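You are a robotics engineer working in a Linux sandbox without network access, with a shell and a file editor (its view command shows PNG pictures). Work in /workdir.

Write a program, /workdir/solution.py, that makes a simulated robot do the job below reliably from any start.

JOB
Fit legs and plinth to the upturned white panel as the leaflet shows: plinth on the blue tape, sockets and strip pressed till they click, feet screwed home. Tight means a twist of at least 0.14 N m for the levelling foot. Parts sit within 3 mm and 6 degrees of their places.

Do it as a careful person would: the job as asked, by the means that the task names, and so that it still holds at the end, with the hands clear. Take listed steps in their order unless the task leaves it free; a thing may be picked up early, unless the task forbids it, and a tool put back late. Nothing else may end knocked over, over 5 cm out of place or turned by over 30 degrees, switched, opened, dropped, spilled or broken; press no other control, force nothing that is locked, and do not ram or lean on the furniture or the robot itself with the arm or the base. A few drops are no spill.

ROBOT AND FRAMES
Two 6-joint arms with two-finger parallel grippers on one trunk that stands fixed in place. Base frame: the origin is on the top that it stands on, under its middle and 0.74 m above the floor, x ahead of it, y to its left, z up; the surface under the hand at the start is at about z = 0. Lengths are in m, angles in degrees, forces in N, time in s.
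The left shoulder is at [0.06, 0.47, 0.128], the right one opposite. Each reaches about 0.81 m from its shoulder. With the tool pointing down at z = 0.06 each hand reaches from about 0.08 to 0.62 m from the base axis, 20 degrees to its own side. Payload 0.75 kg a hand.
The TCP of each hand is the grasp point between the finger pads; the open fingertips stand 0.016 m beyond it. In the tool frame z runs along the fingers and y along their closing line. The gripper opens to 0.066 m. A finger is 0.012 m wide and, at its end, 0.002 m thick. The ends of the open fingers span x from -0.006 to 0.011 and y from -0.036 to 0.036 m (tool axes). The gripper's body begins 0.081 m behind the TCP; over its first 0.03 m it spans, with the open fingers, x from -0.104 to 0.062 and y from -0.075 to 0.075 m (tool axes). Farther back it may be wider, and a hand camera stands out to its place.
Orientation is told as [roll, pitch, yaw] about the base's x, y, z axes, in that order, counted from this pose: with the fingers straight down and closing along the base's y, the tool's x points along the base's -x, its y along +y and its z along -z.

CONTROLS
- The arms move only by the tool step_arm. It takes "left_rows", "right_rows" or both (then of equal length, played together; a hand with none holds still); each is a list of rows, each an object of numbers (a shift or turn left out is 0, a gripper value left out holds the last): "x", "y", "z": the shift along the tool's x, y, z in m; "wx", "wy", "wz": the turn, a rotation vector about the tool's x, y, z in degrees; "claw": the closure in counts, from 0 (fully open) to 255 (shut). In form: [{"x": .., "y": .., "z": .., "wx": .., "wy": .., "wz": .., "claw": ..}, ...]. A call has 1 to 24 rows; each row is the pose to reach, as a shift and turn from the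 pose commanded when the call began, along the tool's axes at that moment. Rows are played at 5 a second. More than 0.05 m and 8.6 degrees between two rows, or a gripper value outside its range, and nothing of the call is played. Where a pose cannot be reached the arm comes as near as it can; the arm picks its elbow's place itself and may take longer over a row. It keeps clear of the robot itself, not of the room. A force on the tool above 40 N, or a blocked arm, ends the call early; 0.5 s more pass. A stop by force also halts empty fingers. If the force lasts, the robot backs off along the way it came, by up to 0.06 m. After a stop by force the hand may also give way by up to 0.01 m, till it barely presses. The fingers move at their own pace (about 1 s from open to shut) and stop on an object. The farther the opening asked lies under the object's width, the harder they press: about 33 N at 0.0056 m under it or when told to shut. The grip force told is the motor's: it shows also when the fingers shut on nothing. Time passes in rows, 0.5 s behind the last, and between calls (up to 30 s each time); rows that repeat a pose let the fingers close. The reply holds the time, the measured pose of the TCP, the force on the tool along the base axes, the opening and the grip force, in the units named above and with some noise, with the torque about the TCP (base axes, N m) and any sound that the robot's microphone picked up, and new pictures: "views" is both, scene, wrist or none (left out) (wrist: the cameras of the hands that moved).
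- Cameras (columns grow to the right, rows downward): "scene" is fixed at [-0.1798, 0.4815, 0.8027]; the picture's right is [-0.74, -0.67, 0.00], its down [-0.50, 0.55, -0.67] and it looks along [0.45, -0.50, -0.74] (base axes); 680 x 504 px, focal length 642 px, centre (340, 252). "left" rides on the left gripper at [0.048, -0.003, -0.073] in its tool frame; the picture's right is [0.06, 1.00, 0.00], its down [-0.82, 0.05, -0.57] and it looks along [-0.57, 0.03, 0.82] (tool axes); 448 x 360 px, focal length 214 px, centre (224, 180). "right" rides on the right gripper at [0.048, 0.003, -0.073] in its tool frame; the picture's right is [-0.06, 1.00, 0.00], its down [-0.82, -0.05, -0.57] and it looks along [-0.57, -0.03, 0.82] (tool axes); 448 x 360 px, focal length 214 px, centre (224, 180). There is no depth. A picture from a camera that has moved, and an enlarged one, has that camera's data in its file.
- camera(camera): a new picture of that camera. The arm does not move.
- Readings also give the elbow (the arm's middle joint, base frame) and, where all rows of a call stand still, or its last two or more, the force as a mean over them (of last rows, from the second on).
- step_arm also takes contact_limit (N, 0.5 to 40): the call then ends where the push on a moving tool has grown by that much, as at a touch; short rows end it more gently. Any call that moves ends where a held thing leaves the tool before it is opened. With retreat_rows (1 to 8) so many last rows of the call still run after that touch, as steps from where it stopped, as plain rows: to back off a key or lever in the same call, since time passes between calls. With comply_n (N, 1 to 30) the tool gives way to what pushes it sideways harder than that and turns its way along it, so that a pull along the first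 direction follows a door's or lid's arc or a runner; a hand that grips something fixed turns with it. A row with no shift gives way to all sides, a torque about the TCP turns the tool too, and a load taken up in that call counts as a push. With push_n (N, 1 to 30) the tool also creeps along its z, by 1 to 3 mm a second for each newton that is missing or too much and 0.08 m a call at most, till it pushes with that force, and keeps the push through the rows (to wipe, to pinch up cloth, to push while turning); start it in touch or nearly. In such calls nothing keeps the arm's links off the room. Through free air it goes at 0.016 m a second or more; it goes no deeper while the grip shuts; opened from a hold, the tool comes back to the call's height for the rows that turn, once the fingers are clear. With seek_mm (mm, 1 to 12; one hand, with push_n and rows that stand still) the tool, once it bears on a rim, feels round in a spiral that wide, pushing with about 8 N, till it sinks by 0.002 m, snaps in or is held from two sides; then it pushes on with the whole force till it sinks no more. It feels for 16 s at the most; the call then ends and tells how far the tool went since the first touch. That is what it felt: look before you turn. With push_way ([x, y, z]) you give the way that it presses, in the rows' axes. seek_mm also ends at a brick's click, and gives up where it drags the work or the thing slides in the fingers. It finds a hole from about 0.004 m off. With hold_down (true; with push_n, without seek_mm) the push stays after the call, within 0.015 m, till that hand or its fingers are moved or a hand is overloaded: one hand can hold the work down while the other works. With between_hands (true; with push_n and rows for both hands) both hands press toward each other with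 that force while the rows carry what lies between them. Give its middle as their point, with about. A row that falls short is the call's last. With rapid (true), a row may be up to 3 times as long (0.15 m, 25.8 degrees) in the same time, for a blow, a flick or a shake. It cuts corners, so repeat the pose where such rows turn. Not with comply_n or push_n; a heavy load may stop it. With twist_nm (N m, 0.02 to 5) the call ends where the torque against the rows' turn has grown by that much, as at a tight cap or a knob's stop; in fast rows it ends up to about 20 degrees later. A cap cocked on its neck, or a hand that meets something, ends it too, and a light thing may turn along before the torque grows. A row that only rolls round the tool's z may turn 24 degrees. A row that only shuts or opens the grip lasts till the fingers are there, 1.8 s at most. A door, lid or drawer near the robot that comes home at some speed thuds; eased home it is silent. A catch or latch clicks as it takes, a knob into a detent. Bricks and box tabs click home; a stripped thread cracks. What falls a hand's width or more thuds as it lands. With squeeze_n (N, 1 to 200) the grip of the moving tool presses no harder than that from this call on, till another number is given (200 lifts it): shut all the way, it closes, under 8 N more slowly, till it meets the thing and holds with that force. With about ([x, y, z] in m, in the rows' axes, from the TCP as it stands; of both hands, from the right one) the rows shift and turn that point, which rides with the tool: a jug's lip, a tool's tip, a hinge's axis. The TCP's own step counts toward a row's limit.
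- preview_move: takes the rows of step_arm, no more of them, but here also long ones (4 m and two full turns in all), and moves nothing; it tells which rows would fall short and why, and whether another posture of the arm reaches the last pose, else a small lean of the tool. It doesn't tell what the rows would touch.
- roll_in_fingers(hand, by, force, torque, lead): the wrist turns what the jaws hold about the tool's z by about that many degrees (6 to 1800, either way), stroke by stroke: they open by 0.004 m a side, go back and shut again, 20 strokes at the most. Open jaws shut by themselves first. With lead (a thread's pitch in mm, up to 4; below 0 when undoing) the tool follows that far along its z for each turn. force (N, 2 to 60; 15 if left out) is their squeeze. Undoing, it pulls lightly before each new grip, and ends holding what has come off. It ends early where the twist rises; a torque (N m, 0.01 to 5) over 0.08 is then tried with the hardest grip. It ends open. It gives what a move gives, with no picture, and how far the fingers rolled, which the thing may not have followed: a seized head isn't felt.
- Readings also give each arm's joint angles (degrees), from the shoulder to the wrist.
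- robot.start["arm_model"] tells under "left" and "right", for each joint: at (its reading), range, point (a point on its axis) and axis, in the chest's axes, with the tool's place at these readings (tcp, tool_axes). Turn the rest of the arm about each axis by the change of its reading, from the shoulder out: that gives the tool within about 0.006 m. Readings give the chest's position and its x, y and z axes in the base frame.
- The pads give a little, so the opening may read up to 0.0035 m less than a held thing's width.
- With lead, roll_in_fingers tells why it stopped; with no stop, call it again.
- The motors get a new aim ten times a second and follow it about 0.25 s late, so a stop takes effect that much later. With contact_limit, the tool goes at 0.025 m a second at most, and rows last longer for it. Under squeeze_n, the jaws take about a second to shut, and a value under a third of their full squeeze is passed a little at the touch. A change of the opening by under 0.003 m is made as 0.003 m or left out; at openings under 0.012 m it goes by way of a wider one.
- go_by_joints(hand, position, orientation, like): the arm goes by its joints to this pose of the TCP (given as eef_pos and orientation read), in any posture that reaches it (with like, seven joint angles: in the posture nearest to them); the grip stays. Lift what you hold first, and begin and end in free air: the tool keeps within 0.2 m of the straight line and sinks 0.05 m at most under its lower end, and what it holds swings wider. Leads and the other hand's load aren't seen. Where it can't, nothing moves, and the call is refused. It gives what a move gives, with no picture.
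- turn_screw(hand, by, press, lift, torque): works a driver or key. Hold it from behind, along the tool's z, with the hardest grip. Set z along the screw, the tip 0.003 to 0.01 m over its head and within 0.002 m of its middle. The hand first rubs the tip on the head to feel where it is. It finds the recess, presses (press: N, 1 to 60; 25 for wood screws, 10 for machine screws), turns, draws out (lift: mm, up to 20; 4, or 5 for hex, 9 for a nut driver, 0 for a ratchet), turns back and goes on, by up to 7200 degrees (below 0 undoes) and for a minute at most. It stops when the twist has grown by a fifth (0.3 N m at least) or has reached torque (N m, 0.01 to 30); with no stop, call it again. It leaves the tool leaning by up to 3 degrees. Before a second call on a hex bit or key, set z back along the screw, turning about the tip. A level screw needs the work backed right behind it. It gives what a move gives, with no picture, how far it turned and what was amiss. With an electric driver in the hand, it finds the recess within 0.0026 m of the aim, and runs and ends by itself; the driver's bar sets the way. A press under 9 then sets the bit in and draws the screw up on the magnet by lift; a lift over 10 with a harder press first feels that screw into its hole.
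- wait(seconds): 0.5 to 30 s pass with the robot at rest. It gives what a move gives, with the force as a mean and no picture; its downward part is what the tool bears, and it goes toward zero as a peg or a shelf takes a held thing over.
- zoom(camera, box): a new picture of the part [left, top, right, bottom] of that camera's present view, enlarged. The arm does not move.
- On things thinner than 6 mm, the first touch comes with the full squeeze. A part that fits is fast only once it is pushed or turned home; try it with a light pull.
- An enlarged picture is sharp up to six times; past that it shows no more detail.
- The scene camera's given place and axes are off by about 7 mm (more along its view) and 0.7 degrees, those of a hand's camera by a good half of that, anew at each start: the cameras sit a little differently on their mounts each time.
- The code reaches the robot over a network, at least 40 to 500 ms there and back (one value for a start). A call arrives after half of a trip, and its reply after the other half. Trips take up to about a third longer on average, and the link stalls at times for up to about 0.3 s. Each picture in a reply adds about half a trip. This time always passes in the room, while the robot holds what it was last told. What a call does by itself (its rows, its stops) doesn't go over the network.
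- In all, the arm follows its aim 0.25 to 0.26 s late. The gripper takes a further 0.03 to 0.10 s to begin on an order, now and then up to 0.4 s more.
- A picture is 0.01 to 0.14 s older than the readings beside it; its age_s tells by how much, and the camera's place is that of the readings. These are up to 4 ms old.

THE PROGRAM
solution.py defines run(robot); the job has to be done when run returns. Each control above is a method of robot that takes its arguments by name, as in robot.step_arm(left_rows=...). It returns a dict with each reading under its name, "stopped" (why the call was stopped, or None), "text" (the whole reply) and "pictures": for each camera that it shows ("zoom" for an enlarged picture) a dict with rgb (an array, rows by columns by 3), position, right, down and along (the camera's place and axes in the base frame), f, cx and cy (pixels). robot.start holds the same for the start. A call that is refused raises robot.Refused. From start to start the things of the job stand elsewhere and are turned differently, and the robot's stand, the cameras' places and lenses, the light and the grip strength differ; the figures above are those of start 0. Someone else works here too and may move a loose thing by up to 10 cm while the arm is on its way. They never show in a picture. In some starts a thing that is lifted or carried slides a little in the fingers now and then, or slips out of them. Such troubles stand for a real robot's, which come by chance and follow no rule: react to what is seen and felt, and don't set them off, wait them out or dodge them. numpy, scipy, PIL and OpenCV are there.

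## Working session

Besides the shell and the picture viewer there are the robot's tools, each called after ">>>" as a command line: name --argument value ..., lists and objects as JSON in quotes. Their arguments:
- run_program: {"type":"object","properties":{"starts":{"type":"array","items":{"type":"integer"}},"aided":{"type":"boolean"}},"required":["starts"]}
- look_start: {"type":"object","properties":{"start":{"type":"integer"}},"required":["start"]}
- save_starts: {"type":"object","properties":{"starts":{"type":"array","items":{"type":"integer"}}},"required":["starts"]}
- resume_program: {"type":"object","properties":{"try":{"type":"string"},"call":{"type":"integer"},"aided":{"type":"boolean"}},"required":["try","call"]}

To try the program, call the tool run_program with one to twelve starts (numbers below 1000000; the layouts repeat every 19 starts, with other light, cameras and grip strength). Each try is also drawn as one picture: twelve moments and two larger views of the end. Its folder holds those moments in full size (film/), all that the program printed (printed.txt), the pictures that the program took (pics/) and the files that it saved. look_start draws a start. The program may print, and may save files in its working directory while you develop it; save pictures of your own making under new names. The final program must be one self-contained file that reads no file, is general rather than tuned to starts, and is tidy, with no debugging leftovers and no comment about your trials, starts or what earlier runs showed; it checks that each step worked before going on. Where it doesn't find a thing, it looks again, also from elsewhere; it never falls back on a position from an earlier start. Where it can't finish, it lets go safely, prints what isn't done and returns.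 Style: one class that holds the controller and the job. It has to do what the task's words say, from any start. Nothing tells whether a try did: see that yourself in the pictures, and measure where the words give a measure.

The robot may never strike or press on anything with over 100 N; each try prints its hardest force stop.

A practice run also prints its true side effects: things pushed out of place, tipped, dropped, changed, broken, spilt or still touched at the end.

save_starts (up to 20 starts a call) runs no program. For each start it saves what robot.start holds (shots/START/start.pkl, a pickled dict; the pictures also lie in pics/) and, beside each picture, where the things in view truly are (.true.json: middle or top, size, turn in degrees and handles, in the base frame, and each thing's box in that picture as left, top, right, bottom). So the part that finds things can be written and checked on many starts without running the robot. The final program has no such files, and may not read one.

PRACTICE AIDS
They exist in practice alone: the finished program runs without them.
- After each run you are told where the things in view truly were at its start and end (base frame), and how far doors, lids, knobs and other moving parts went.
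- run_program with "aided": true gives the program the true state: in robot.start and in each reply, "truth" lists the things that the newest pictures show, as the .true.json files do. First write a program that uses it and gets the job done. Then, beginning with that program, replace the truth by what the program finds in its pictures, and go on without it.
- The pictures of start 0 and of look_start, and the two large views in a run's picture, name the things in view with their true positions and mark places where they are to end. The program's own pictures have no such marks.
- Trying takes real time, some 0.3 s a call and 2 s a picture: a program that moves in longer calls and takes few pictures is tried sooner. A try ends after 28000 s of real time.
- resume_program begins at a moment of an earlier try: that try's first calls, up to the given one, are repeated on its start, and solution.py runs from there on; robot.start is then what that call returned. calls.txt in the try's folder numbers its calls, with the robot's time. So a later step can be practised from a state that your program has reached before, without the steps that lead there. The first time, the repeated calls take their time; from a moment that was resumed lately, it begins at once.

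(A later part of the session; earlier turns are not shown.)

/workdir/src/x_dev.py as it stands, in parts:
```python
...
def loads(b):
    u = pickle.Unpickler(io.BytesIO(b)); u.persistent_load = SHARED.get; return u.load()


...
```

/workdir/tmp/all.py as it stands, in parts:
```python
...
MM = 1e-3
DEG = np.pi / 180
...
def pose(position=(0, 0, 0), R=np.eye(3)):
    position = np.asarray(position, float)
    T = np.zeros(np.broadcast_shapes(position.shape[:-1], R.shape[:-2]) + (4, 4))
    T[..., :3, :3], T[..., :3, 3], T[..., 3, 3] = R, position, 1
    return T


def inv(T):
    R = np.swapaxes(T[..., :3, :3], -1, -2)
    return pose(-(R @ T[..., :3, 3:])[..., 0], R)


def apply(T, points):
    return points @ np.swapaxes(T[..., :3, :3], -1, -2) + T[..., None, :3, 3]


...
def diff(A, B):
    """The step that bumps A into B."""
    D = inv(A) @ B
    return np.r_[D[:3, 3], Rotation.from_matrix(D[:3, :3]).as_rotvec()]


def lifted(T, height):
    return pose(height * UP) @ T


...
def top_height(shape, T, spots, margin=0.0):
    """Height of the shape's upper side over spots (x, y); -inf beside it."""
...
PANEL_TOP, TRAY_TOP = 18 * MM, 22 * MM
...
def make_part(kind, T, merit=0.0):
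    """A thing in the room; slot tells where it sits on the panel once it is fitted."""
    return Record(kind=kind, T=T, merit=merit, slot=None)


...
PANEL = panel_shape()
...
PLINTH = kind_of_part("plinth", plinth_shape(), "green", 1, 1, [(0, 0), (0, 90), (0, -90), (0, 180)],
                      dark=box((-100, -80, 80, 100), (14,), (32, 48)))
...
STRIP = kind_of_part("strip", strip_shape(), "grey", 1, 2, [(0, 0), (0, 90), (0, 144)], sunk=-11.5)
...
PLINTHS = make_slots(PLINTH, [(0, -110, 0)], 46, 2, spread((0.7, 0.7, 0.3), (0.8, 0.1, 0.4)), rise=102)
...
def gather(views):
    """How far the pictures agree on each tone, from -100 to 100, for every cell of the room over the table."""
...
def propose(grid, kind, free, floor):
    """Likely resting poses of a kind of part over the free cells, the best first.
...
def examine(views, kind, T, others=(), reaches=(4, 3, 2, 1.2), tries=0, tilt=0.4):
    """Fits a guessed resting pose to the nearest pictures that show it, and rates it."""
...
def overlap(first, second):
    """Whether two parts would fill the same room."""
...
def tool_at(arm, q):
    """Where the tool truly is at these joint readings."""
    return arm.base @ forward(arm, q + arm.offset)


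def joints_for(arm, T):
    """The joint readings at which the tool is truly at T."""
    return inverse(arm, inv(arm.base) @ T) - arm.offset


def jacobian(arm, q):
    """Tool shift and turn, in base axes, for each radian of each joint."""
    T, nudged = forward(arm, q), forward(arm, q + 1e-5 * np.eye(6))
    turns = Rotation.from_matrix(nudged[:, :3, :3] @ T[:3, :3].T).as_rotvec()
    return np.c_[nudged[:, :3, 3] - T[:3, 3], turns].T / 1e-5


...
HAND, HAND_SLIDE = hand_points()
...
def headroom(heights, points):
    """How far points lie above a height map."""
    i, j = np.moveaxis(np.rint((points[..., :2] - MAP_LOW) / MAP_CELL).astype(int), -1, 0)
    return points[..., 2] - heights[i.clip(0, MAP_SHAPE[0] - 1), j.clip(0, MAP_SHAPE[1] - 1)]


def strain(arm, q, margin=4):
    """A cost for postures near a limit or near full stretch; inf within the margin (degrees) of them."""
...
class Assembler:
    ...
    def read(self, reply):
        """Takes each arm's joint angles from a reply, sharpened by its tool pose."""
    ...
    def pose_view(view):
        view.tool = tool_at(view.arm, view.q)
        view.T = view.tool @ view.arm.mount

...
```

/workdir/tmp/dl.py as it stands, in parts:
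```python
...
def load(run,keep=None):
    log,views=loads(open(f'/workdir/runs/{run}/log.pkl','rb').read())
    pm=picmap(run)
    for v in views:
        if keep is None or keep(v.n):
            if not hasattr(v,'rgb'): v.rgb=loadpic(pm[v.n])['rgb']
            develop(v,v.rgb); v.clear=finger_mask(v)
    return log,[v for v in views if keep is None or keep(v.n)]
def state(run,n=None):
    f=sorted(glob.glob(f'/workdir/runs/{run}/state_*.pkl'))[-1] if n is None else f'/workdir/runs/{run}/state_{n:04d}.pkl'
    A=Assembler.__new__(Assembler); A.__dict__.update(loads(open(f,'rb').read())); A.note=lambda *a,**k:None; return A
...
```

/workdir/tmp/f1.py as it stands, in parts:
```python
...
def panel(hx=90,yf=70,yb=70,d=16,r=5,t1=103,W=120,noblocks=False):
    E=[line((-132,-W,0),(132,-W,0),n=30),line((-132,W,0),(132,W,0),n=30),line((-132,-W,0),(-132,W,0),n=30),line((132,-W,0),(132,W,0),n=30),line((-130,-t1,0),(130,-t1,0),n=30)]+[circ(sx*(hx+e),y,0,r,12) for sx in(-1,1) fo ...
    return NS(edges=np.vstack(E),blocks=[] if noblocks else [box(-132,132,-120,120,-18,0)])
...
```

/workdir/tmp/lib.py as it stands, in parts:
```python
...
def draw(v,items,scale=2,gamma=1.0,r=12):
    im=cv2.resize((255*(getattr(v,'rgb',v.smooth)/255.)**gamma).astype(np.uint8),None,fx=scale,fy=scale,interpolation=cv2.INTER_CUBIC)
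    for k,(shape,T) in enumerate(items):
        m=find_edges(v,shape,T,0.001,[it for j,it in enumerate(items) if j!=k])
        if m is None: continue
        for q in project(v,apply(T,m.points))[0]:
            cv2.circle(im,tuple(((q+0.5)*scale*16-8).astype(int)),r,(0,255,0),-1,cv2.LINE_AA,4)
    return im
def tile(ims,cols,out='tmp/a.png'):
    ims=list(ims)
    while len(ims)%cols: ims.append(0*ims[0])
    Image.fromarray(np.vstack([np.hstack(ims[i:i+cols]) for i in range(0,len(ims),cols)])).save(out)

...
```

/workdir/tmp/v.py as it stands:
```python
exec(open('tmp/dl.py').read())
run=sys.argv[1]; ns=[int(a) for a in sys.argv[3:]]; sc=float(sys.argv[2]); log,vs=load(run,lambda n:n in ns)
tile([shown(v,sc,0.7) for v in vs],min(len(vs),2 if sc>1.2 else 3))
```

```bash
cd /workdir && export OMP_NUM_THREADS=1 OPENBLAS_NUM_THREADS=1 && cat > tmp/t6.py <<'E'
exec(open('tmp/dl.py').read())
np.set_printoptions(precision=1,suppress=True,linewidth=200)
for run,a,b in (('024_start0',586,670),('024_start10',615,640)):
    log,views=loads(open(f'/workdir/runs/{run}/log.pkl','rb').read())
    A=state(run,652 if run=='024_start0' else 622); arm=A.arms['right']
    print(run,'origin',arm.origin.round(3))
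    for n,c,k,r,qs in log:
        if a<=n<=b and 'right_eef_pos' in r and (n<604 or n>646 or run!='024_start0'):
            q=qs['right'][0]; T=tool_at(arm,q)@inv(arm.grasp)
            print(n,c,len(k.get('right_rows',[])),diff(arm.origin,T)*U,'F',r['right_contact_force'],'w',r['right_grip_width'], q/DEG)
E
python3 tmp/t6.py
```

```text
024_start0 origin [[ 1.  -0.   0.   0.3]
 [ 0.   1.   0.  -0.4]
 [-0.  -0.   1.   0. ]
 [ 0.   0.   0.   1. ]]
587 step_arm 6 [-2.4 -0.8 15.6 -0.1  7.4  0.2] F [-2.7, -0.8, -2.0] w 0.0279 [  22.7   -9.3  131.7    3.5   59.1 -153.2]
588 step_arm 6 [-1.1  0.2 -0.4 -0.   7.4  0.2] F [-2.5, -1.0, -1.1] w 0.0279 [  22.7   -7.1  133.     3.6   55.5 -153.3]
589 step_arm 3 [-1.9  0.9 -0.   0.1  7.5 -0.2] F [0.3, 0.7, 0.5] w 0.0279 [  22.8   -7.1  133.     3.8   55.7 -152.9]
590 step_arm 2 [-1.3  0.3 -0.2 -0.   7.4 -0.2] F [0.6, 0.1, 1.1] w 0.0156 [  22.8   -7.1  133.     3.6   55.6 -152.9]
591 step_arm 8 [-1.1  0.1 28.3 -0.1  7.6  0. ] F [3.0, 2.9, -1.1] w 0.0156 [  22.7  -10.3  129.9    3.6   62.1 -153.1]
592 go_by_joints 0 [-1.1  0.1 28.3 -0.1  7.6  0. ] F [3.1, 1.2, -2.3] w 0.0156 [  22.7  -10.3  129.9    3.6   62.1 -153.1]
593 go_by_joints 0 [-1.1 -0.2 28.2 -0.2  7.5  0. ] F [0.2, -0.2, -3.1] w 0.0156 [  22.7  -10.3  129.9    3.5   62.1 -153.1]
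594 step_arm 10 [-2.6  0.  28.9  0.   7.4  0.1] F [-0.6, 0.3, -3.2] w 0.0156 [  22.7  -10.8  130.3    3.6   62.  -153.1]
596 step_arm 9 [-2.3 -0.7  3.1 -0.1  7.5 -0.3] F [-1.3, -0.7, -2.6] w 0.0156 [  22.6   -7.6  132.9    3.6   56.4 -152.9]
597 step_arm 7 [-2.6 -0.9 -0.1 -0.3  8.  -0.2] F [-0.4, -0.5, 3.0] w 0.0156 [  22.7   -6.9  132.8    3.5   56.3 -152.8]
598 step_arm 2 [-2.7 -0.7 -0.1 -0.3  8.  -0.3] F [-0.6, 0.4, -0.3] w 0.0275 [  22.7   -6.9  132.8    3.6   56.3 -152.9]
599 step_arm 7 [-3.2 -0.6 40.5 -0.4  7.9 -0.4] F [0.3, -0.6, 0.0] w 0.0275 [  22.8  -11.6  128.6    3.4   65.2 -152.5]
600 step_arm 24 [ -13.6  -67.6  166.7    6.6    5.3 -103. ] F [2.2, -0.5, -3.4] w 0.0275 [  8.6 -23.8 114.3   3.   91.3 -63.7]
601 step_arm 19 [ -42.3 -109.3  214.5  -12.3   -0.1  178.3] F [1.7, 0.3, -0.5] w 0.0275 [ -1.9 -29.4 109.1   3.1 101.7   4. ]
602 step_arm 0 [ -42.3 -109.3  214.6  -12.3   -0.1  178.2] F [0.4, 0.0, -0.3] w 0.0275 [ -1.9 -29.4 109.1   3.1 101.7   4. ]
647 step_arm 20 [-4.7 -1.  39.5 -0.  -0.2  0. ] F [-1.1, 1.6, 0.0] w 0.0401 [  25.7  -17.6  134.7   -0.4   57.6 -148. ]
649 step_arm 6 [-3.2 -0.4 14.8 -0.  -0.  -0.2] F [0.8, 1.0, -0.6] w 0.0279 [  25.7  -14.3  137.2   -0.6   52.  -147.3]
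650 step_arm 6 [ 0.2  0.1 -0.  -0.1 -0.1 -0.1] F [3.5, 1.4, -1.1] w 0.0279 [  25.6  -11.7  138.2   -1.    48.4 -147.2]
651 step_arm 2 [-0.  0.  0. -0.  0. -0.] F [2.1, 0.8, 0.0] w 0.0156 [  25.4  -11.7  138.2   -0.7   48.4 -147.6]
652 step_arm 8 [-0.8 -0.  29.5 -0.2  0.1 -0.1] F [3.2, 1.2, -0.8] w 0.0156 [  25.6  -15.5  135.    -0.5   55.5 -147.9]
653 go_by_joints 0 [-0.9 -0.1 29.4 -0.2  0.1 -0.1] F [2.8, 1.3, -1.2] w 0.0156 [  25.6  -15.5  135.    -0.5   55.5 -147.9]
654 go_by_joints 0 [-0.5 -0.2 29.4 -0.2 -0.  -0.1] F [0.4, -0.3, -2.5] w 0.0156 [  25.6  -15.5  135.    -0.6   55.4 -147.8]
655 step_arm 10 [-0.1  0.2 29.8 -0.1  0.2  0. ] F [1.9, 0.4, -3.3] w 0.0156 [  25.5  -15.3  134.8   -0.3   55.6 -148.2]
657 step_arm 9 [ 2.8  1.5 11.3  0.2 -1.  -0.1] F [-6.2, -3.4, 21.3] w 0.0156 [  25.6  -13.3  137.3   -0.9   50.  -147.3]
658 step_arm 3 [ 3.1  1.5 11.1  0.2 -1.1 -0.1] F [-4.4, -1.5, 20.0] w 0.0156 [  25.7  -13.3  137.3   -1.1   49.8 -147.1]
659 step_arm 3 [ 3.1  1.5 11.1  0.3 -1.2 -0.1] F [-2.0, -2.0, 16.3] w 0.0156 [  25.6  -13.4  137.4   -1.    49.8 -147.2]
660 step_arm 3 [ 3.3  1.6 11.1  0.3 -1.2 -0.1] F [-4.2, -3.5, 14.4] w 0.0156 [  25.7  -13.4  137.4   -1.    49.7 -147.2]
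661 step_arm 3 [ 3.4  1.6 11.   0.4 -1.2 -0.2] F [-2.7, -1.2, 15.1] w 0.0156 [  25.6  -13.4  137.4   -0.9   49.6 -147.3]
662 step_arm 3 [ 3.4  1.7 11.   0.6 -1.1 -0.2] F [-5.7, -1.7, 13.4] w 0.0156 [  25.4  -13.4  137.4   -0.6   49.6 -147.6]
663 step_arm 3 [ 3.4  1.7 10.8  0.6 -1.1 -0.2] F [-3.1, -2.4, 14.1] w 0.0156 [  25.4  -13.3  137.4   -0.6   49.6 -147.6]
664 step_arm 3 [ 3.5  1.4 10.8  0.6 -1.2 -0. ] F [-2.7, -2.2, 14.2] w 0.0156 [  25.3  -13.4  137.5   -0.6   49.5 -147.8]
665 step_arm 3 [ 3.4  1.5 10.8  0.8 -1.1 -0.1] F [-4.1, -2.3, 7.1] w 0.0156 [  25.2  -13.4  137.5   -0.3   49.5 -148.1]
666 step_arm 10 [ 4.1  1.4  8.   0.3 -0.4  0. ] F [-10.6, -3.8, 22.3] w 0.0156 [  25.1  -12.4  137.    -0.4   49.7 -148.2]
667 step_arm 2 [ 2.3  0.1  2.4 -0.1  0.7 -0. ] F [0.3, -1.2, 4.0] w 0.0275 [  25.   -11.2  137.    -0.3   49.7 -148.3]
668 step_arm 7 [-2.3  0.4 42.3 -0.1  0.5  0.1] F [1.1, 1.5, -1.1] w 0.0275 [  25.5  -16.8  133.4    0.    58.8 -148.5]
669 step_arm 24 [ -13.9  -68.5  168.2    9.1    2.6 -105.6] F [1.7, 0.6, -3.2] w 0.0275 [  9.4 -26.1 115.8   2.1  89.3 -60.1]
670 step_arm 19 [ -42.8 -109.   213.7  -12.1   -0.3  178.5] F [0.3, -0.4, -0.5] w 0.0275 [ -2.  -29.4 109.3   3.3 101.7   3.7]
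024_start10 origin [[ 1.   0.  -0.   0.3]
 [-0.   1.   0.  -0.4]
 [ 0.  -0.   1.   0. ]
 [ 0.   0.   0.   1. ]]
615 step_arm 24 [ -3.6 -44.  139.2   6.1   1.8 -64.9] F [1.0, 0.1, 3.9] w 0.0396 [ 19.9 -24.8 120.8  -5.8  79.4 -96.5]
616 step_arm 18 [-4.5  1.6 40.2 -0.1 -0.3 -0.2] F [1.7, -0.4, -0.3] w 0.0396 [  30.6  -17.3  134.8   -8.    55.6 -148.6]
618 step_arm 6 [-2.2 -0.3 16.   0.1 -0.3  0.2] F [-0.6, 0.3, -1.1] w 0.0276 [  29.8  -14.4  137.5   -8.    49.8 -149.3]
619 step_arm 7 [-0.8  0.4  1.6  0.1 -0.1 -0. ] F [-2.0, 0.1, -0.4] w 0.0276 [  29.6  -12.   138.6   -8.1   46.5 -149. ]
620 step_arm 3 [-0.4  0.6 -0.2  0.1  0.1  0.1] F [-0.1, 0.4, -1.2] w 0.0276 [  29.5  -11.6  138.6   -8.    46.3 -149.2]
621 step_arm 2 [-0.  0. -0. -0.  0.  0.] F [2.4, 2.2, -0.4] w 0.0156 [  29.5  -11.6  138.5   -8.2   46.3 -149.1]
622 step_arm 8 [-2.  -1.8 27.1 -0.3  0.4  0.1] F [-0.2, 1.3, -3.2] w 0.0156 [  29.4  -15.3  135.8   -7.7   53.1 -150. ]
623 go_by_joints 0 [-1.8 -2.  27.2 -0.1  0.4  0.1] F [-0.7, 1.3, -4.5] w 0.0156 [  29.2  -15.3  135.8   -7.5   53.1 -150.4]
624 go_by_joints 0 [-1.8 -2.  27.2 -0.1  0.4  0.1] F [0.2, 0.5, -2.5] w 0.0156 [  29.2  -15.3  135.8   -7.5   53.1 -150.4]
625 step_arm 10 [-0.6  0.7 30.6  0.1 -0.  -0.2] F [0.6, 1.9, -1.1] w 0.0156 [  29.7  -15.6  135.3   -7.6   53.4 -149.6]
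627 step_arm 9 [ 3.5  1.6 12.2  0.4 -1.2 -0. ] F [-6.3, -2.3, 22.5] w 0.0156 [  29.6  -13.5  137.6   -8.4   47.7 -148.9]
628 step_arm 3 [ 3.9  1.7 11.7  0.6 -1.4 -0. ] F [-4.7, -1.8, 17.1] w 0.0156 [  29.5  -13.5  137.8   -8.3   47.4 -149. ]
629 step_arm 3 [ 3.8  1.7 11.7  0.8 -1.2 -0. ] F [-2.8, -2.6, 7.2] w 0.0156 [  29.3  -13.5  137.7   -7.9   47.4 -149.5]
630 step_arm 3 [ 4.   1.7 11.7  0.8 -1.2 -0. ] F [-0.9, -1.7, 11.6] w 0.0156 [  29.3  -13.4  137.7   -7.9   47.4 -149.5]
631 step_arm 3 [ 4.   1.8 11.8  0.5 -1.3  0. ] F [0.2, -1.6, 5.8] w 0.0156 [  29.6  -13.4  137.7   -8.3   47.5 -149.1]
632 step_arm 3 [ 3.9  1.7 11.7  0.7 -1.2  0.1] F [0.7, -1.1, 8.2] w 0.0156 [  29.4  -13.4  137.7   -8.    47.5 -149.5]
633 step_arm 3 [ 3.8  1.7 11.7  0.6 -1.2  0. ] F [0.2, -0.1, 9.0] w 0.0156 [  29.5  -13.4  137.7   -8.2   47.5 -149.2]
634 step_arm 3 [ 3.9  1.6 11.5  0.7 -1.2  0. ] F [-2.6, -2.0, 11.1] w 0.0156 [  29.3  -13.4  137.7   -8.    47.5 -149.5]
635 step_arm 3 [ 3.9  1.6 10.5  0.5 -1.5 -0. ] F [-5.2, -3.9, 19.3] w 0.0156 [  29.7  -13.4  138.    -8.6   47.  -148.7]
636 step_arm 10 [ 4.   1.5 10.1  0.4 -1.3 -0. ] F [-13.2, -5.5, 20.9] w 0.0156 [  29.6  -13.1  137.8   -8.5   47.2 -148.8]
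637 step_arm 2 [ 3.3  0.7  3.2 -0.2 -0.4 -0. ] F [-0.1, 0.4, 4.0] w 0.0276 [  29.6  -11.6  137.8   -8.7   46.8 -148.7]
638 step_arm 8 [-3.6  1.2 41.7 -0.2 -0.3  0. ] F [-0.9, 0.4, -1.1] w 0.0276 [  30.5  -17.3  134.5   -8.    55.9 -149. ]
639 step_arm 24 [ -12.1  -71.3  166.5    9.     2.4 -107.8] F [0.7, 0.6, -4.0] w 0.0276 [ 13.2 -26.7 116.8  -4.6  87.  -60.6]
640 step_arm 17 [ -37.9 -112.3  212.8   11.4    0.5 -179.4] F [-2.5, -1.4, -2.7] w 0.0276 [  1.5 -29.6 109.9  -2.8  99.6  -0.8]
```

```bash
cd /workdir && export OMP_NUM_THREADS=1 OPENBLAS_NUM_THREADS=1 && python3 tmp/v.py 024_start0 1.6 586 595 648 656 && cp tmp/a.png tmp/b.png
```

```text
(no output)
```

View /workdir/tmp/b.png

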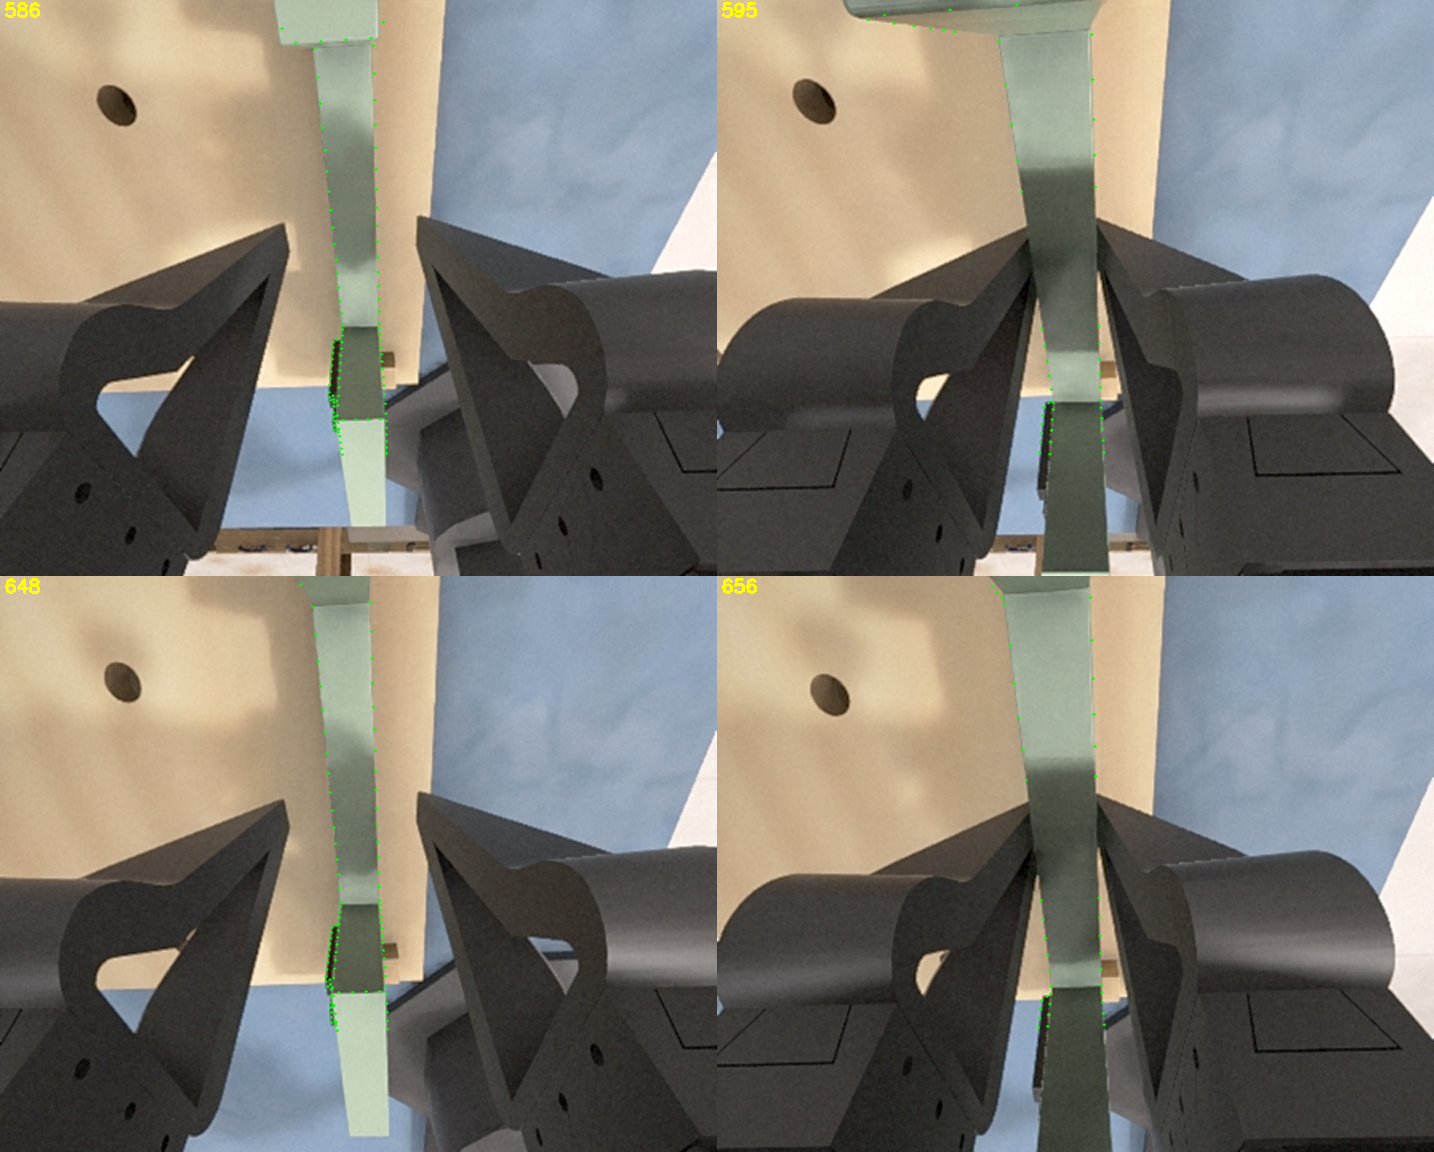

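View /workdir/start0/pics/000_scene.png

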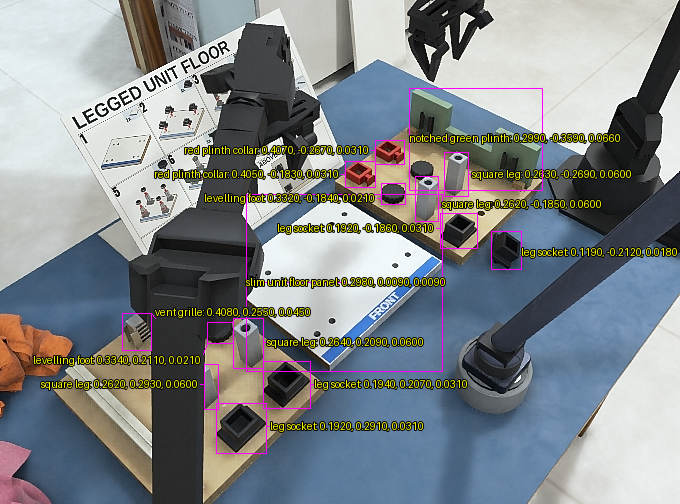

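```bash
cd /workdir && export OMP_NUM_THREADS=1 OPENBLAS_NUM_THREADS=1 && cat > tmp/t7.py <<'E'
exec(open('tmp/dl.py').read())
np.set_printoptions(precision=1,suppress=True,linewidth=200)
for run,n in (('024_start0',591),('024_start10',560)):
    A=state(run,n); arm=A.arms['right']; slot=PLINTHS[0]
    print('panel',A.panel[:3,3]*1000,np.arctan2(A.panel[1,0],A.panel[0,0])/DEG)
    target=A.panel@slot.place
    vantage=lifted(target,slot.rise); across=A.panel[:3,1]
    vantage=pose(0.03*np.sign(across@(arm.shoulder-vantage[:3,3]))*across)@vantage
    goal=joints_for(arm,vantage@arm.grasp); goal[1]+=0.02/jacobian(arm,goal)[2,1]
    print(arm.q/DEG,goal/DEG, arm.limits.T/DEG)
    maps=A.maps(arm.load)
    points=np.vstack([HAND+HAND_SLIDE*arm.width,apply(inv(arm.grasp),arm.load.kind.skin)])
    for name,q in (('start',arm.q),('goal',goal)):
        for ang in (0,2,4,7,10,14,19,25):
            P=apply(tool_at(arm,q-np.eye(6)[1]*ang*DEG),points)
            h=headroom(maps[2],P); print(name,ang,h.min()*1000,P[h.argmin()]*1000)
        for ht in (0.03,0.06,0.09,0.13,0.16):
            up=joints_for(arm,lifted(tool_at(arm,q),ht))
            if not np.isfinite(up).all(): continue
            P=apply(tool_at(arm,up),points)
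            h=headroom(maps[2],P); print(name,ht,strain(arm,up),h.min()*1000,P[h.argmin()]*1000)
    a=joints_for(arm,lifted(tool_at(arm,arm.q),0.09)); b=goal-np.eye(6)[1]*4*DEG
    for q in np.linspace(a,b,15):
        P=apply(tool_at(arm,q),points); h=headroom(maps[2],P); print(tool_at(arm,q)[:3,3]*1000,h.min()*1000,P[h.argmin()]*1000)
    for t in A.furniture: print(t.kind.corners.min(0)*1000,t.kind.corners.max(0)*1000)
E
python3 tmp/t7.py
```

```text
panel [294.1  11.   18. ] -89.96680193700313
[  22.7  -10.3  129.9    3.6   62.1 -153.1] [77.2 24.8 64.5  3.6 89.5 -7.1] [[-175. -104.    2. -175. -105. -175.]
 [ 175.   70.  178.  175.  126.  175.]]
start 0 15.871494618591129 [ 433.7 -349.2   49.9]
start 2 22.4946035660853 [ 172.5 -370.    56.5]
start 4 27.53146210012924 [ 174.7 -369.    61.5]
start 7 35.2383502533614 [ 177.7 -367.6   69.2]
start 10 43.1083456233413 [ 180.4 -366.4   77.1]
start 14 53.81805469303673 [ 183.3 -365.    87.8]
start 19 67.4793844161267 [ 186.  -363.7  101.5]
start 25 84.13763401674684 [ 187.7 -362.8  118.1]
start 0.03 0.21886846100613583 45.87149461859112 [ 433.7 -349.2   79.9]
start 0.06 0.21881395124863423 75.87149461859106 [ 433.7 -349.2  109.9]
start 0.09 0.21878165987803974 105.87149461859097 [ 433.7 -349.2  139.9]
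start 0.13 0.21876156795615664 145.8714946185911 [ 433.7 -349.2  179.9]
start 0.16 0.21875718801960176 175.87149461859113 [ 433.7 -349.2  209.9]
goal 0 -367.39827597987664 [ 75.2 -14.8 244.6]
goal 2 -351.83916693004545 [ 74.2 -19.  260.2]
goal 4 -336.4408109340569 [ 73.  -23.8 275.6]
goal 7 -313.6856683803596 [ 71.2 -31.9 298.3]
goal 10 -291.3967503790449 [ 69.  -41.1 320.6]
goal 14 -262.5088179816551 [ 65.9 -55.2 349.5]
goal 19 -210.89711064632698 [ 60.6 -30.7 401.1]
goal 25 -167.5086879301932 [ 54.  -60.9 444.5]
goal 0.03 0.0023750742924670215 -337.3982759798767 [ 75.2 -14.8 274.6]
goal 0.06 0.0023818091442317974 -307.3982759798767 [ 75.2 -14.8 304.6]
goal 0.09 0.07435285653880269 -277.3982759798767 [ 75.2 -14.8 334.6]
[ 299.8 -359.8  174.9] 105.87149461859097 [ 433.7 -349.2  139.9]
[ 306.9 -335.6  181.6] 113.23579158157163 [ 177.1 -332.1  147.2]
[ 311.7 -310.   187.6] 118.45845952582538 [ 183.4 -291.6  152.5]
[ 314.1 -283.2  192.9] 123.29628472008896 [ 188.9 -250.2  157.3]
[ 313.8 -255.6  197.6] 127.8158846847757 [ 193.3 -208.2  161.8]
[ 310.7 -227.2  201.6] 132.06400075255533 [ 196.5 -166.2  166.1]
[ 304.8 -198.5  205. ] 133.82579744000108 [ 208.  -111.9  170.8]
[ 295.9 -169.8  207.6] 46.64285685542319 [ 223.  -107.8  173.6]
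[ 284.1 -141.2  209.7] 49.17455933387582 [240.3 -97.7 176.1]
[ 269.3 -113.2  211. ] 50.381812422627405 [249.2 -93.5 177.2]
[251.5 -86.1 211.7] 50.42959616665288 [243.7 -84.4 177.3]
[230.8 -60.1 211.8] 47.66347017099359 [ 238.5 -100.2  174.6]
[207.4 -35.7 211.3] 43.83393242290828 [ 219.9 -108.7  170.8]
[181.3 -12.9 210.1] 41.81169072674295 [198.7 -96.3 168. ]
[152.7   7.7 208.4] -336.4408109340569 [ 73.  -23.8 275.6]
[147.6 160.4   0. ] [439.8 431.7  22. ]
[ 155.6 -361.2    0. ] [ 442.3 -131.9   22. ]
[ 466. -205.    0.] [666. 218. 290.]
[-42. -62.   0.] [ 82.  62. 600.]
[-45. 365.   0.] [165. 575. 170.]
[ -45. -575.    0.] [ 165. -365.  170.]
panel [291.3  17.2  18. ] -95.5735788612504
[  27.2  -11.2  131.1   -3.5   60.8 -154.6] [80.8 31.2 55.3 -2.7 91.2 -5.9] [[-175. -104.    2. -175. -105. -175.]
 [ 175.   70.  178.  175.  126.  175.]]
start 0 14.825940261073644 [ 427.4 -352.6   48.8]
start 2 21.800333188878223 [ 165.8 -366.9   55.8]
start 4 26.758389956043334 [ 168.  -365.9   60.8]
start 7 34.348813237255165 [ 171.  -364.4   68.3]
start 10 42.104712388588375 [ 173.7 -363.1   76.1]
start 14 52.6665172169408 [ 176.7 -361.7   86.7]
start 19 66.15076415926946 [ 179.5 -360.4  100.2]
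start 25 82.6097203823035 [ 181.4 -359.5  116.6]
start 0.03 0.2232638466433058 44.82594026107378 [ 427.4 -352.6   78.8]
start 0.06 0.22338950018232426 74.82594026107373 [ 427.4 -352.6  108.8]
start 0.09 0.22350453565365325 104.82594026107378 [ 427.4 -352.6  138.8]
start 0.13 0.22365077751612225 144.82594026107378 [ 427.4 -352.6  178.8]
start 0.16 0.2237615778163463 174.8259402610737 [ 427.4 -352.6  208.8]
goal 0 -365.45183534311064 [ 71.9  14.1 246.5]
goal 2 -348.78020013284225 [ 71.2   9.7 263.2]
goal 4 -332.27218290144265 [ 70.3   4.8 279.7]
goal 7 -307.8608762625917 [ 68.9  -3.6 304.1]
goal 10 -283.92982037424844 [ 67.3 -13.3 328.1]
goal 14 -252.88196172707094 [ 64.8 -28.  359.1]
goal 19 -215.66643452997187 [ 61.1 -49.5 396.3]
goal 25 -152.2377266022248 [ 57.9 -54.4 459.8]
goal 0.03 0.0014310957088483618 -335.4518353431106 [ 71.9  14.1 276.5]
goal 0.06 0.13321651679743512 -305.4518353431106 [ 71.9  14.1 306.5]
[ 291.9 -360.3  175.4] 104.82594026107378 [ 427.4 -352.6  138.8]
[ 301.2 -335.   183.7] 113.99820696280061 [ 175.  -311.4  148. ]
[ 308.1 -308.   191.1] 120.52788170449263 [ 182.  -285.   154.5]
[ 312.2 -279.7  197.6] 126.46491153183482 [ 190.  -241.6  160.5]
[ 313.4 -250.3  203.2] 131.91780592300833 [ 196.8 -197.6  165.9]
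[ 311.5 -220.1  207.9] 136.92452195886491 [ 202.2 -153.5  170.9]
[ 306.5 -189.5  211.7] 53.10972064905789 [216.4 -97.9 176.2]
[ 298.2 -158.8  214.7] 52.718400518872166 [223.1 -84.5 179.5]
[ 286.7 -128.3  216.7] 55.537758544588506 [240.7 -73.3 182.2]
[271.8 -98.5 217.8] 57.40197866688082 [238. -48. 184.]
[253.7 -69.7 218.1] 56.405996219084905 [242.8 -57.7 183. ]
[232.5 -42.2 217.6] 52.60999237951189 [237.5 -83.8 178.9]
[208.2 -16.4 216.2] 47.2984022422423 [212.6 -91.8 174.1]
[181.1   7.3 214. ] 43.39135548423778 [190.8 -78.6 170.2]
[151.3  28.7 211.1] -332.27218290144265 [ 70.3   4.8 279.7]
[149.2 165.7   0. ] [446.9 446.   22. ]
[ 155.5 -394.3    0. ] [ 443.2 -130.1   22. ]
[ 478. -190.    0.] [678. 230. 290.]
[-42. -62.   0.] [ 82.  62. 600.]
[-45. 365.   0.] [165. 575. 170.]
[ -45. -575.    0.] [ 165. -365.  170.]
```

```bash
cd /workdir && for r in 024_start7 024_start8; do echo == $r; grep -v "tighten\|turned\|^ \|^$" runs/$r/notes.txt | grep -B6 -A3 "SETBACK" | cut -c1-220 | head -90; done; grep -h "Setback" runs/024_*/printed.txt | sort | uniq -c
```

```text
== 024_start7
[583 1061s] hover at=[ 0.4  0.1 44.6 -0.1 -0.1  0. ] F=[ 3.9 -9.2  2.3] width=15.0
[584 1062s] sunk at=[ 0.9  0.1 42.  -0.  -0.6  0. ] F=[-1.8  7.5 -4.1] width=15.0
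[585 1066s] down at=[ 0.2 -0.6 -0.3  0.1 -0.  -0. ] F=[-0.2  2.  -0.9] width=15.0
[588 0s] panel support=0.72 n=26 off=[ 0.2  0.2 -0.  -0.   0.  -0.1]
[588 0s] sits support=0.81 n=120 off=[ 0.1 -0.8 -0.6 -0.2 -0.2  0.2]
[588 0s] checkpoint
[588 0s] SETBACK why=Traceback (most recent call last):
RuntimeError: no strip can be reached
[588 0s] checkpoint
[635 1174s] track support=0.71 n=3057 off=[-1.3  0.5 -0.   0.   0.  -0.3]
[635 1174s] parts n=17 p=strip 0.52
[635 1174s] checkpoint
[635 1174s] SETBACK why=Traceback (most recent call last):
RuntimeError: no strip can be reached
[635 1174s] checkpoint
[682 1304s] track support=0.71 n=3163 off=[ 0.1 -0.2  0.1  0.  -0.1  0.1]
[682 1304s] parts n=17 p=strip 0.59
[682 1304s] checkpoint
[682 1304s] SETBACK why=Traceback (most recent call last):
RuntimeError: no strip can be reached
[682 1304s] checkpoint
[728 1431s] track support=0.72 n=3019 off=[-0.   0.1  0.2 -0.  -0.  -0.1]
[728 1431s] parts n=17 p=strip 0.61
[728 1431s] checkpoint
[728 1431s] SETBACK why=Traceback (most recent call last):
RuntimeError: no strip can be reached
[728 1431s] checkpoint
[773 1552s] track support=0.74 n=2973 off=[-0.  -0.1  0.   0.  -0.  -0. ]
[773 1552s] parts n=17 p=strip 0.77
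[773 1552s] checkpoint
[773 1552s] SETBACK why=Traceback (most recent call last):
RuntimeError: no strip can be reached
[773 1552s] checkpoint
[819 1659s] track support=0.72 n=2971 off=[ 0.   0.   0.  -0.   0.  -0.1]
== 024_start8
[84 104s] SETBACK why=Traceback (most recent call last):
RuntimeError: the panel was not found
[84 104s] checkpoint
[168 210s] parts n=17 p=plinth 0.74 strip 0.84 grille 0.88 collar 0.91 collar 0.90 leg 0.84 leg 0.79 leg 0.78 leg 0.79 socket 0.81 socket 0.80 socket 0.78 socket 0.72 foot 0.82 foot 0.82 foot 0.82 foot 0.81
      8 Setback: no plinth can be reached
      5 Setback: no strip can be reached
      1 Setback: the collar is not where it was
      1 Setback: the panel was not found
      4 Setback: the right arm has no clear way
```

```bash
cd /workdir && export OMP_NUM_THREADS=1 OPENBLAS_NUM_THREADS=1 && grep "parts n\|MOVE strip" runs/024_start7/notes.txt | cut -c1-300; grep -i "strip" runs/024_start7/printed.txt | head; ls runs/024_start7/*.pkl; cat > tmp/t8.py <<'E'
exec(open('tmp/dl.py').read())
np.set_printoptions(precision=2,suppress=True,linewidth=200)
for n in (85,588,635,682,728,773,819):
    try: A=state('024_start7',n)
    except Exception as e: print(n,e); continue
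    for p in A.parts:
        if p.kind is STRIP: print(n,p.merit,p.T[:3,3]*1000,p.T[:3,0],p.T[:3,2])
    if n==588:
        for t in A.furniture: print(t.kind.corners[::2]*1000)
        print(A.panel)
E
python3 tmp/t8.py; python3 - <<'E'
import json,glob
for f in sorted(glob.glob('/workdir/shots/7/pics/*scene*.true.json')):
    for t in json.load(open(f)):
        if 'strip' in t['name'] or 'tray' in t['name']: print(t)
E
```

```text
[84 94s] parts n=17 p=plinth 0.71 strip 0.47 grille 0.89 collar 0.91 collar 0.86 leg 0.90 leg 0.79 leg 0.74 leg 0.71 socket 0.81 socket 0.80 socket 0.79 socket 0.76 foot 0.83 foot 0.81 foot 0.77 foot 0.65
[635 1174s] parts n=17 p=strip 0.52
[682 1304s] parts n=17 p=strip 0.59
[728 1431s] parts n=17 p=strip 0.61
[773 1552s] parts n=17 p=strip 0.77
[819 1659s] parts n=17 p=strip 0.77
[819 1659s] MOVE strip cost=2.22 arm=left at=[341.5 347.1  33.5] to=[228.1 -29.5  99. ] stop=False
Setback: no strip can be reached
Setback: no strip can be reached
Setback: no strip can be reached
Setback: no strip can be reached
Setback: no strip can be reached
runs/024_start7/log.pkl
runs/024_start7/state_0084.pkl
runs/024_start7/state_0105.pkl
runs/024_start7/state_0129.pkl
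runs/024_start7/state_0149.pkl
runs/024_start7/state_0174.pkl
runs/024_start7/state_0191.pkl
runs/024_start7/state_0209.pkl
runs/024_start7/state_0224.pkl
runs/024_start7/state_0242.pkl
runs/024_start7/state_0265.pkl
runs/024_start7/state_0282.pkl
runs/024_start7/state_0297.pkl
runs/024_start7/state_0345.pkl
runs/024_start7/state_0362.pkl
runs/024_start7/state_0410.pkl
runs/024_start7/state_0427.pkl
runs/024_start7/state_0471.pkl
runs/024_start7/state_0490.pkl
runs/024_start7/state_0538.pkl
runs/024_start7/state_0567.pkl
runs/024_start7/state_0588.pkl
runs/024_start7/state_0635.pkl
runs/024_start7/state_0682.pkl
runs/024_start7/state_0728.pkl
runs/024_start7/state_0773.pkl
runs/024_start7/state_0819.pkl
runs/024_start7/state_0842.pkl
85 [Errno 2] No such file or directory: '/workdir/runs/024_start7/state_0085.pkl'
588 0.4662530147424715 [450.24 -42.84   6.65] [ 0.08  1.   -0.02] [ 0.42 -0.02  0.91]
[[ 214. -178.    0.]
 [ 214. -442.    0.]
 [ 493. -442.    0.]
 [ 493. -178.    0.]]
[[204.43 337.98   0.  ]
 [211.37 119.35   0.  ]
 [503.69 128.63   0.  ]
 [496.75 347.26   0.  ]]
[[ 520. -262.    0.]
 [ 720. -262.  290.]
 [ 520.  182.    0.]
 [ 720.  182.  290.]]
[[ 82.     0.     0.  ]
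 [ 63.84  43.84   0.  ]
 [ 20.    62.     0.  ]
 [-23.84  43.84   0.  ]
 [-42.     0.     0.  ]
 [-23.84 -43.84   0.  ]
 [ 20.   -62.     0.  ]
 [ 63.84 -43.84   0.  ]]
[[165.   470.     0.  ]
 [130.   470.   170.  ]
 [134.25 544.25  20.  ]
 [ 60.   575.     0.  ]
 [ 60.   540.   170.  ]
 [-14.25 544.25  20.  ]
 [-45.   470.     0.  ]
 [-10.   470.   170.  ]
 [-14.25 395.75  20.  ]
 [ 60.   365.     0.  ]
 [ 60.   400.   170.  ]
 [134.25 395.75  20.  ]]
[[ 165.   -470.      0.  ]
 [ 130.   -470.    170.  ]
 [ 134.25 -395.75   20.  ]
 [  60.   -365.      0.  ]
 [  60.   -400.    170.  ]
 [ -14.25 -395.75   20.  ]
 [ -45.   -470.      0.  ]
 [ -10.   -470.    170.  ]
 [ -14.25 -544.25   20.  ]
 [  60.   -575.      0.  ]
 [  60.   -540.    170.  ]
 [ 134.25 -544.25   20.  ]]
[[-0.05  1.    0.    0.34]
 [-1.   -0.05  0.   -0.04]
 [ 0.    0.    1.    0.02]
 [ 0.    0.    0.    1.  ]]
635 0.5195006389456903 [447.1  -41.96   8.48] [-0.06 -1.    0.02] [ 0.64 -0.03  0.77]
682 0.5921386232139043 [237.46 -30.47  28.38] [-0.05 -1.   -0.  ] [-1.    0.05  0.  ]
728 0.6067146148734036 [240.28  -4.47  33.06] [-0.05 -1.    0.  ] [-1.    0.05  0.01]
773 0.7743354211834117 [217.57 -29.34   8.72] [0.05 1.   0.  ] [ 1.   -0.05  0.01]
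819 0.7733016483031886 [341.49 347.1   33.52] [ 1.    0.04 -0.  ] [ 0. -0.  1.]Traceback (most recent call last):
  File "<stdin>", line 4, in <module>
TypeError: string indices must be integers, not 'str'
```

```bash
cd /workdir && export OMP_NUM_THREADS=1 OPENBLAS_NUM_THREADS=1 && cat tmp/ev.py; cat > tmp/t9.py <<'E'
exec(open('tmp/dl.py').read())
np.set_printoptions(precision=2,suppress=True,linewidth=200)
run='024_start7'
true=[p for p in state(run,819).parts if p.kind is STRIP][0]
for a,b in ((0,84),(588,635),(635,682),(682,728),(728,773)):
    A=state(run,b); log,views=load(run,lambda n:a<n<=b)
    for v in views: v.arm=A.arms[v.arm.name]; A.pose_view(v)
    grid=gather(views); kind=STRIP
    free, floor = grid.seen > 0.05, top_height(PANEL, A.panel, grid.cells).clip(0)
    for thing in A.furniture:
        if thing.kind.corners[:, 2].max() > 2 * TRAY_TOP: free &= np.isinf(top_height(thing.kind, thing.T, grid.cells, 12 * MM))
        else: floor = np.maximum(floor, top_height(thing.kind, thing.T, grid.cells))
    parts=[p for p in A.parts if p.slot or p.kind is PLINTH]
    gs=[g for g in (make_part(kind,T) for T in propose(grid,kind,free,floor)) if not any(overlap(g,p) for p in parts)]
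    print(b,len(gs),'true merit',examine(views,kind,true.T).merit)
    for i,g in enumerate(gs[:40]):
        near=np.linalg.norm((g.T-true.T)[:2,3]*[0.3,1])<0.02
        if near or i<16:
            e=examine(views,kind,g.T)
            print('  ',i,'*'*near,g.T[:3,3]*1000,g.T[:3,2],round(e.merit,2))
    if b==84: tile([draw(v,[(kind,true.T)],1) for v in views if v.arm.name=='left'][:6],3)
E
python3 tmp/t9.py
```

```text
exec(open('tmp/dl.py').read())
NAMES={'socket':'leg socket','leg':'square leg','collar':'collar','foot':'foot','plinth':'notched','grille':'grille','strip':'strip'}
def prepared(k):
    f=f'tmp/prep_{k}.pkl'
    if not os.path.exists(f):
        if isinstance(k,int): A,views,truth=survey(k); A.calibrate(views); A.robot=None
        else:
            n0=int(sorted(glob.glob(f'runs/{k}/state_*.pkl'))[0][-8:-4]); log,views=load(k,lambda n:n<=n0)
            for v in views: v.state=None
            A=state(k,n0); A.arms={v.arm.name:v.arm for v in views}; A.parts=[]; A.furniture=[]; truth={}; del A.note
            for a in A.arms.values(): a.load=None
            for n,c,kk,r,a in log[:58]:
                for t in r.get('truth') or []:
                    if 'centre' in t: truth[(t['name'],tuple(np.round(t['centre'],2)))]=t
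            truth=list(truth.values())
        for v in views: v.rgb=None; v.tones=None
        open(f,'wb').write(pickle.dumps((A.__dict__,views,truth)))
    d,views,truth=pickle.load(open(f,'rb')); A=Assembler.__new__(Assembler); A.__dict__.update(d); A.note=lambda *a,**k:None
    for v in views: v.smooth=np.uint8(v.smooth+0.5)
    return A,views,truth
def report(k,A,truth,dt):
    pairs=[]
    for p in A.parts:
        ts=[t for t in truth if NAMES[p.kind.name] in t['name']]
        c=centre_of(p.kind,p.T)
        t=min(ts,key=lambda t:np.linalg.norm(c-t['centre']),default=None); pairs.append((p,c,t))
    ok=[(c,np.array(t['centre'])) for p,c,t in pairs if t and np.linalg.norm(c-t['centre'])<0.02]
    C=np.array([a for a,b in ok]); D=np.array([b-a for a,b in ok]); X=np.c_[C[:,:2],np.ones(len(C))]
    W=np.linalg.lstsq(X,D[:,:2],rcond=None)[0]
    out=[]
    for p,c,t in pairs:
        if t is None or np.linalg.norm(c-t['centre'])>0.07: out+=[f'{p.kind.name}:notruth {p.merit:.2f} {np.round(c*1000)}']*int(p.kind is not FOOT); continue
        e=(c-t['centre']+np.r_[np.r_[c[:2],1]@W,0])*1000; tilt=np.arccos(np.clip(p.T[2,2],-1,1))/DEG
        bad=np.abs(e).max()>2.5 or abs(tilt-t['tilt'])>6 or p.merit<0.55
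        if bad: out.append(f"{p.kind.name} m={p.merit:.2f} e={np.round(e,1)} tilt {tilt:.0f}/{t['tilt']} at {np.round(c*1000)}")
    print(k,'n=%d'%len(A.parts),'%.0fs'%dt,'min merit %.2f'%min(p.merit for p in A.parts),*['\n     '+o for o in out],flush=True)
if __name__=='__main__':
  for k in [int(a) if a.isdigit() else a for a in sys.argv[1:]]:
    A,views,truth=prepared(k); t=time.time(); grid=gather(views); A.find_room(grid); [A.search(views,grid,kind,[]) for kind in KINDS]; report(k,A,truth,time.time()-t)
84 586 true merit 0.615395457701441Traceback (most recent call last):
  File "/workdir/tmp/t9.py", line 20, in <module>
    print('  ',i,'*'*near,g.T[:3,3]*1000,g.T[:3,2],round(e.merit,2))
                 ~~~^~~~~
TypeError: can't multiply sequence by non-int of type 'numpy.bool'
```

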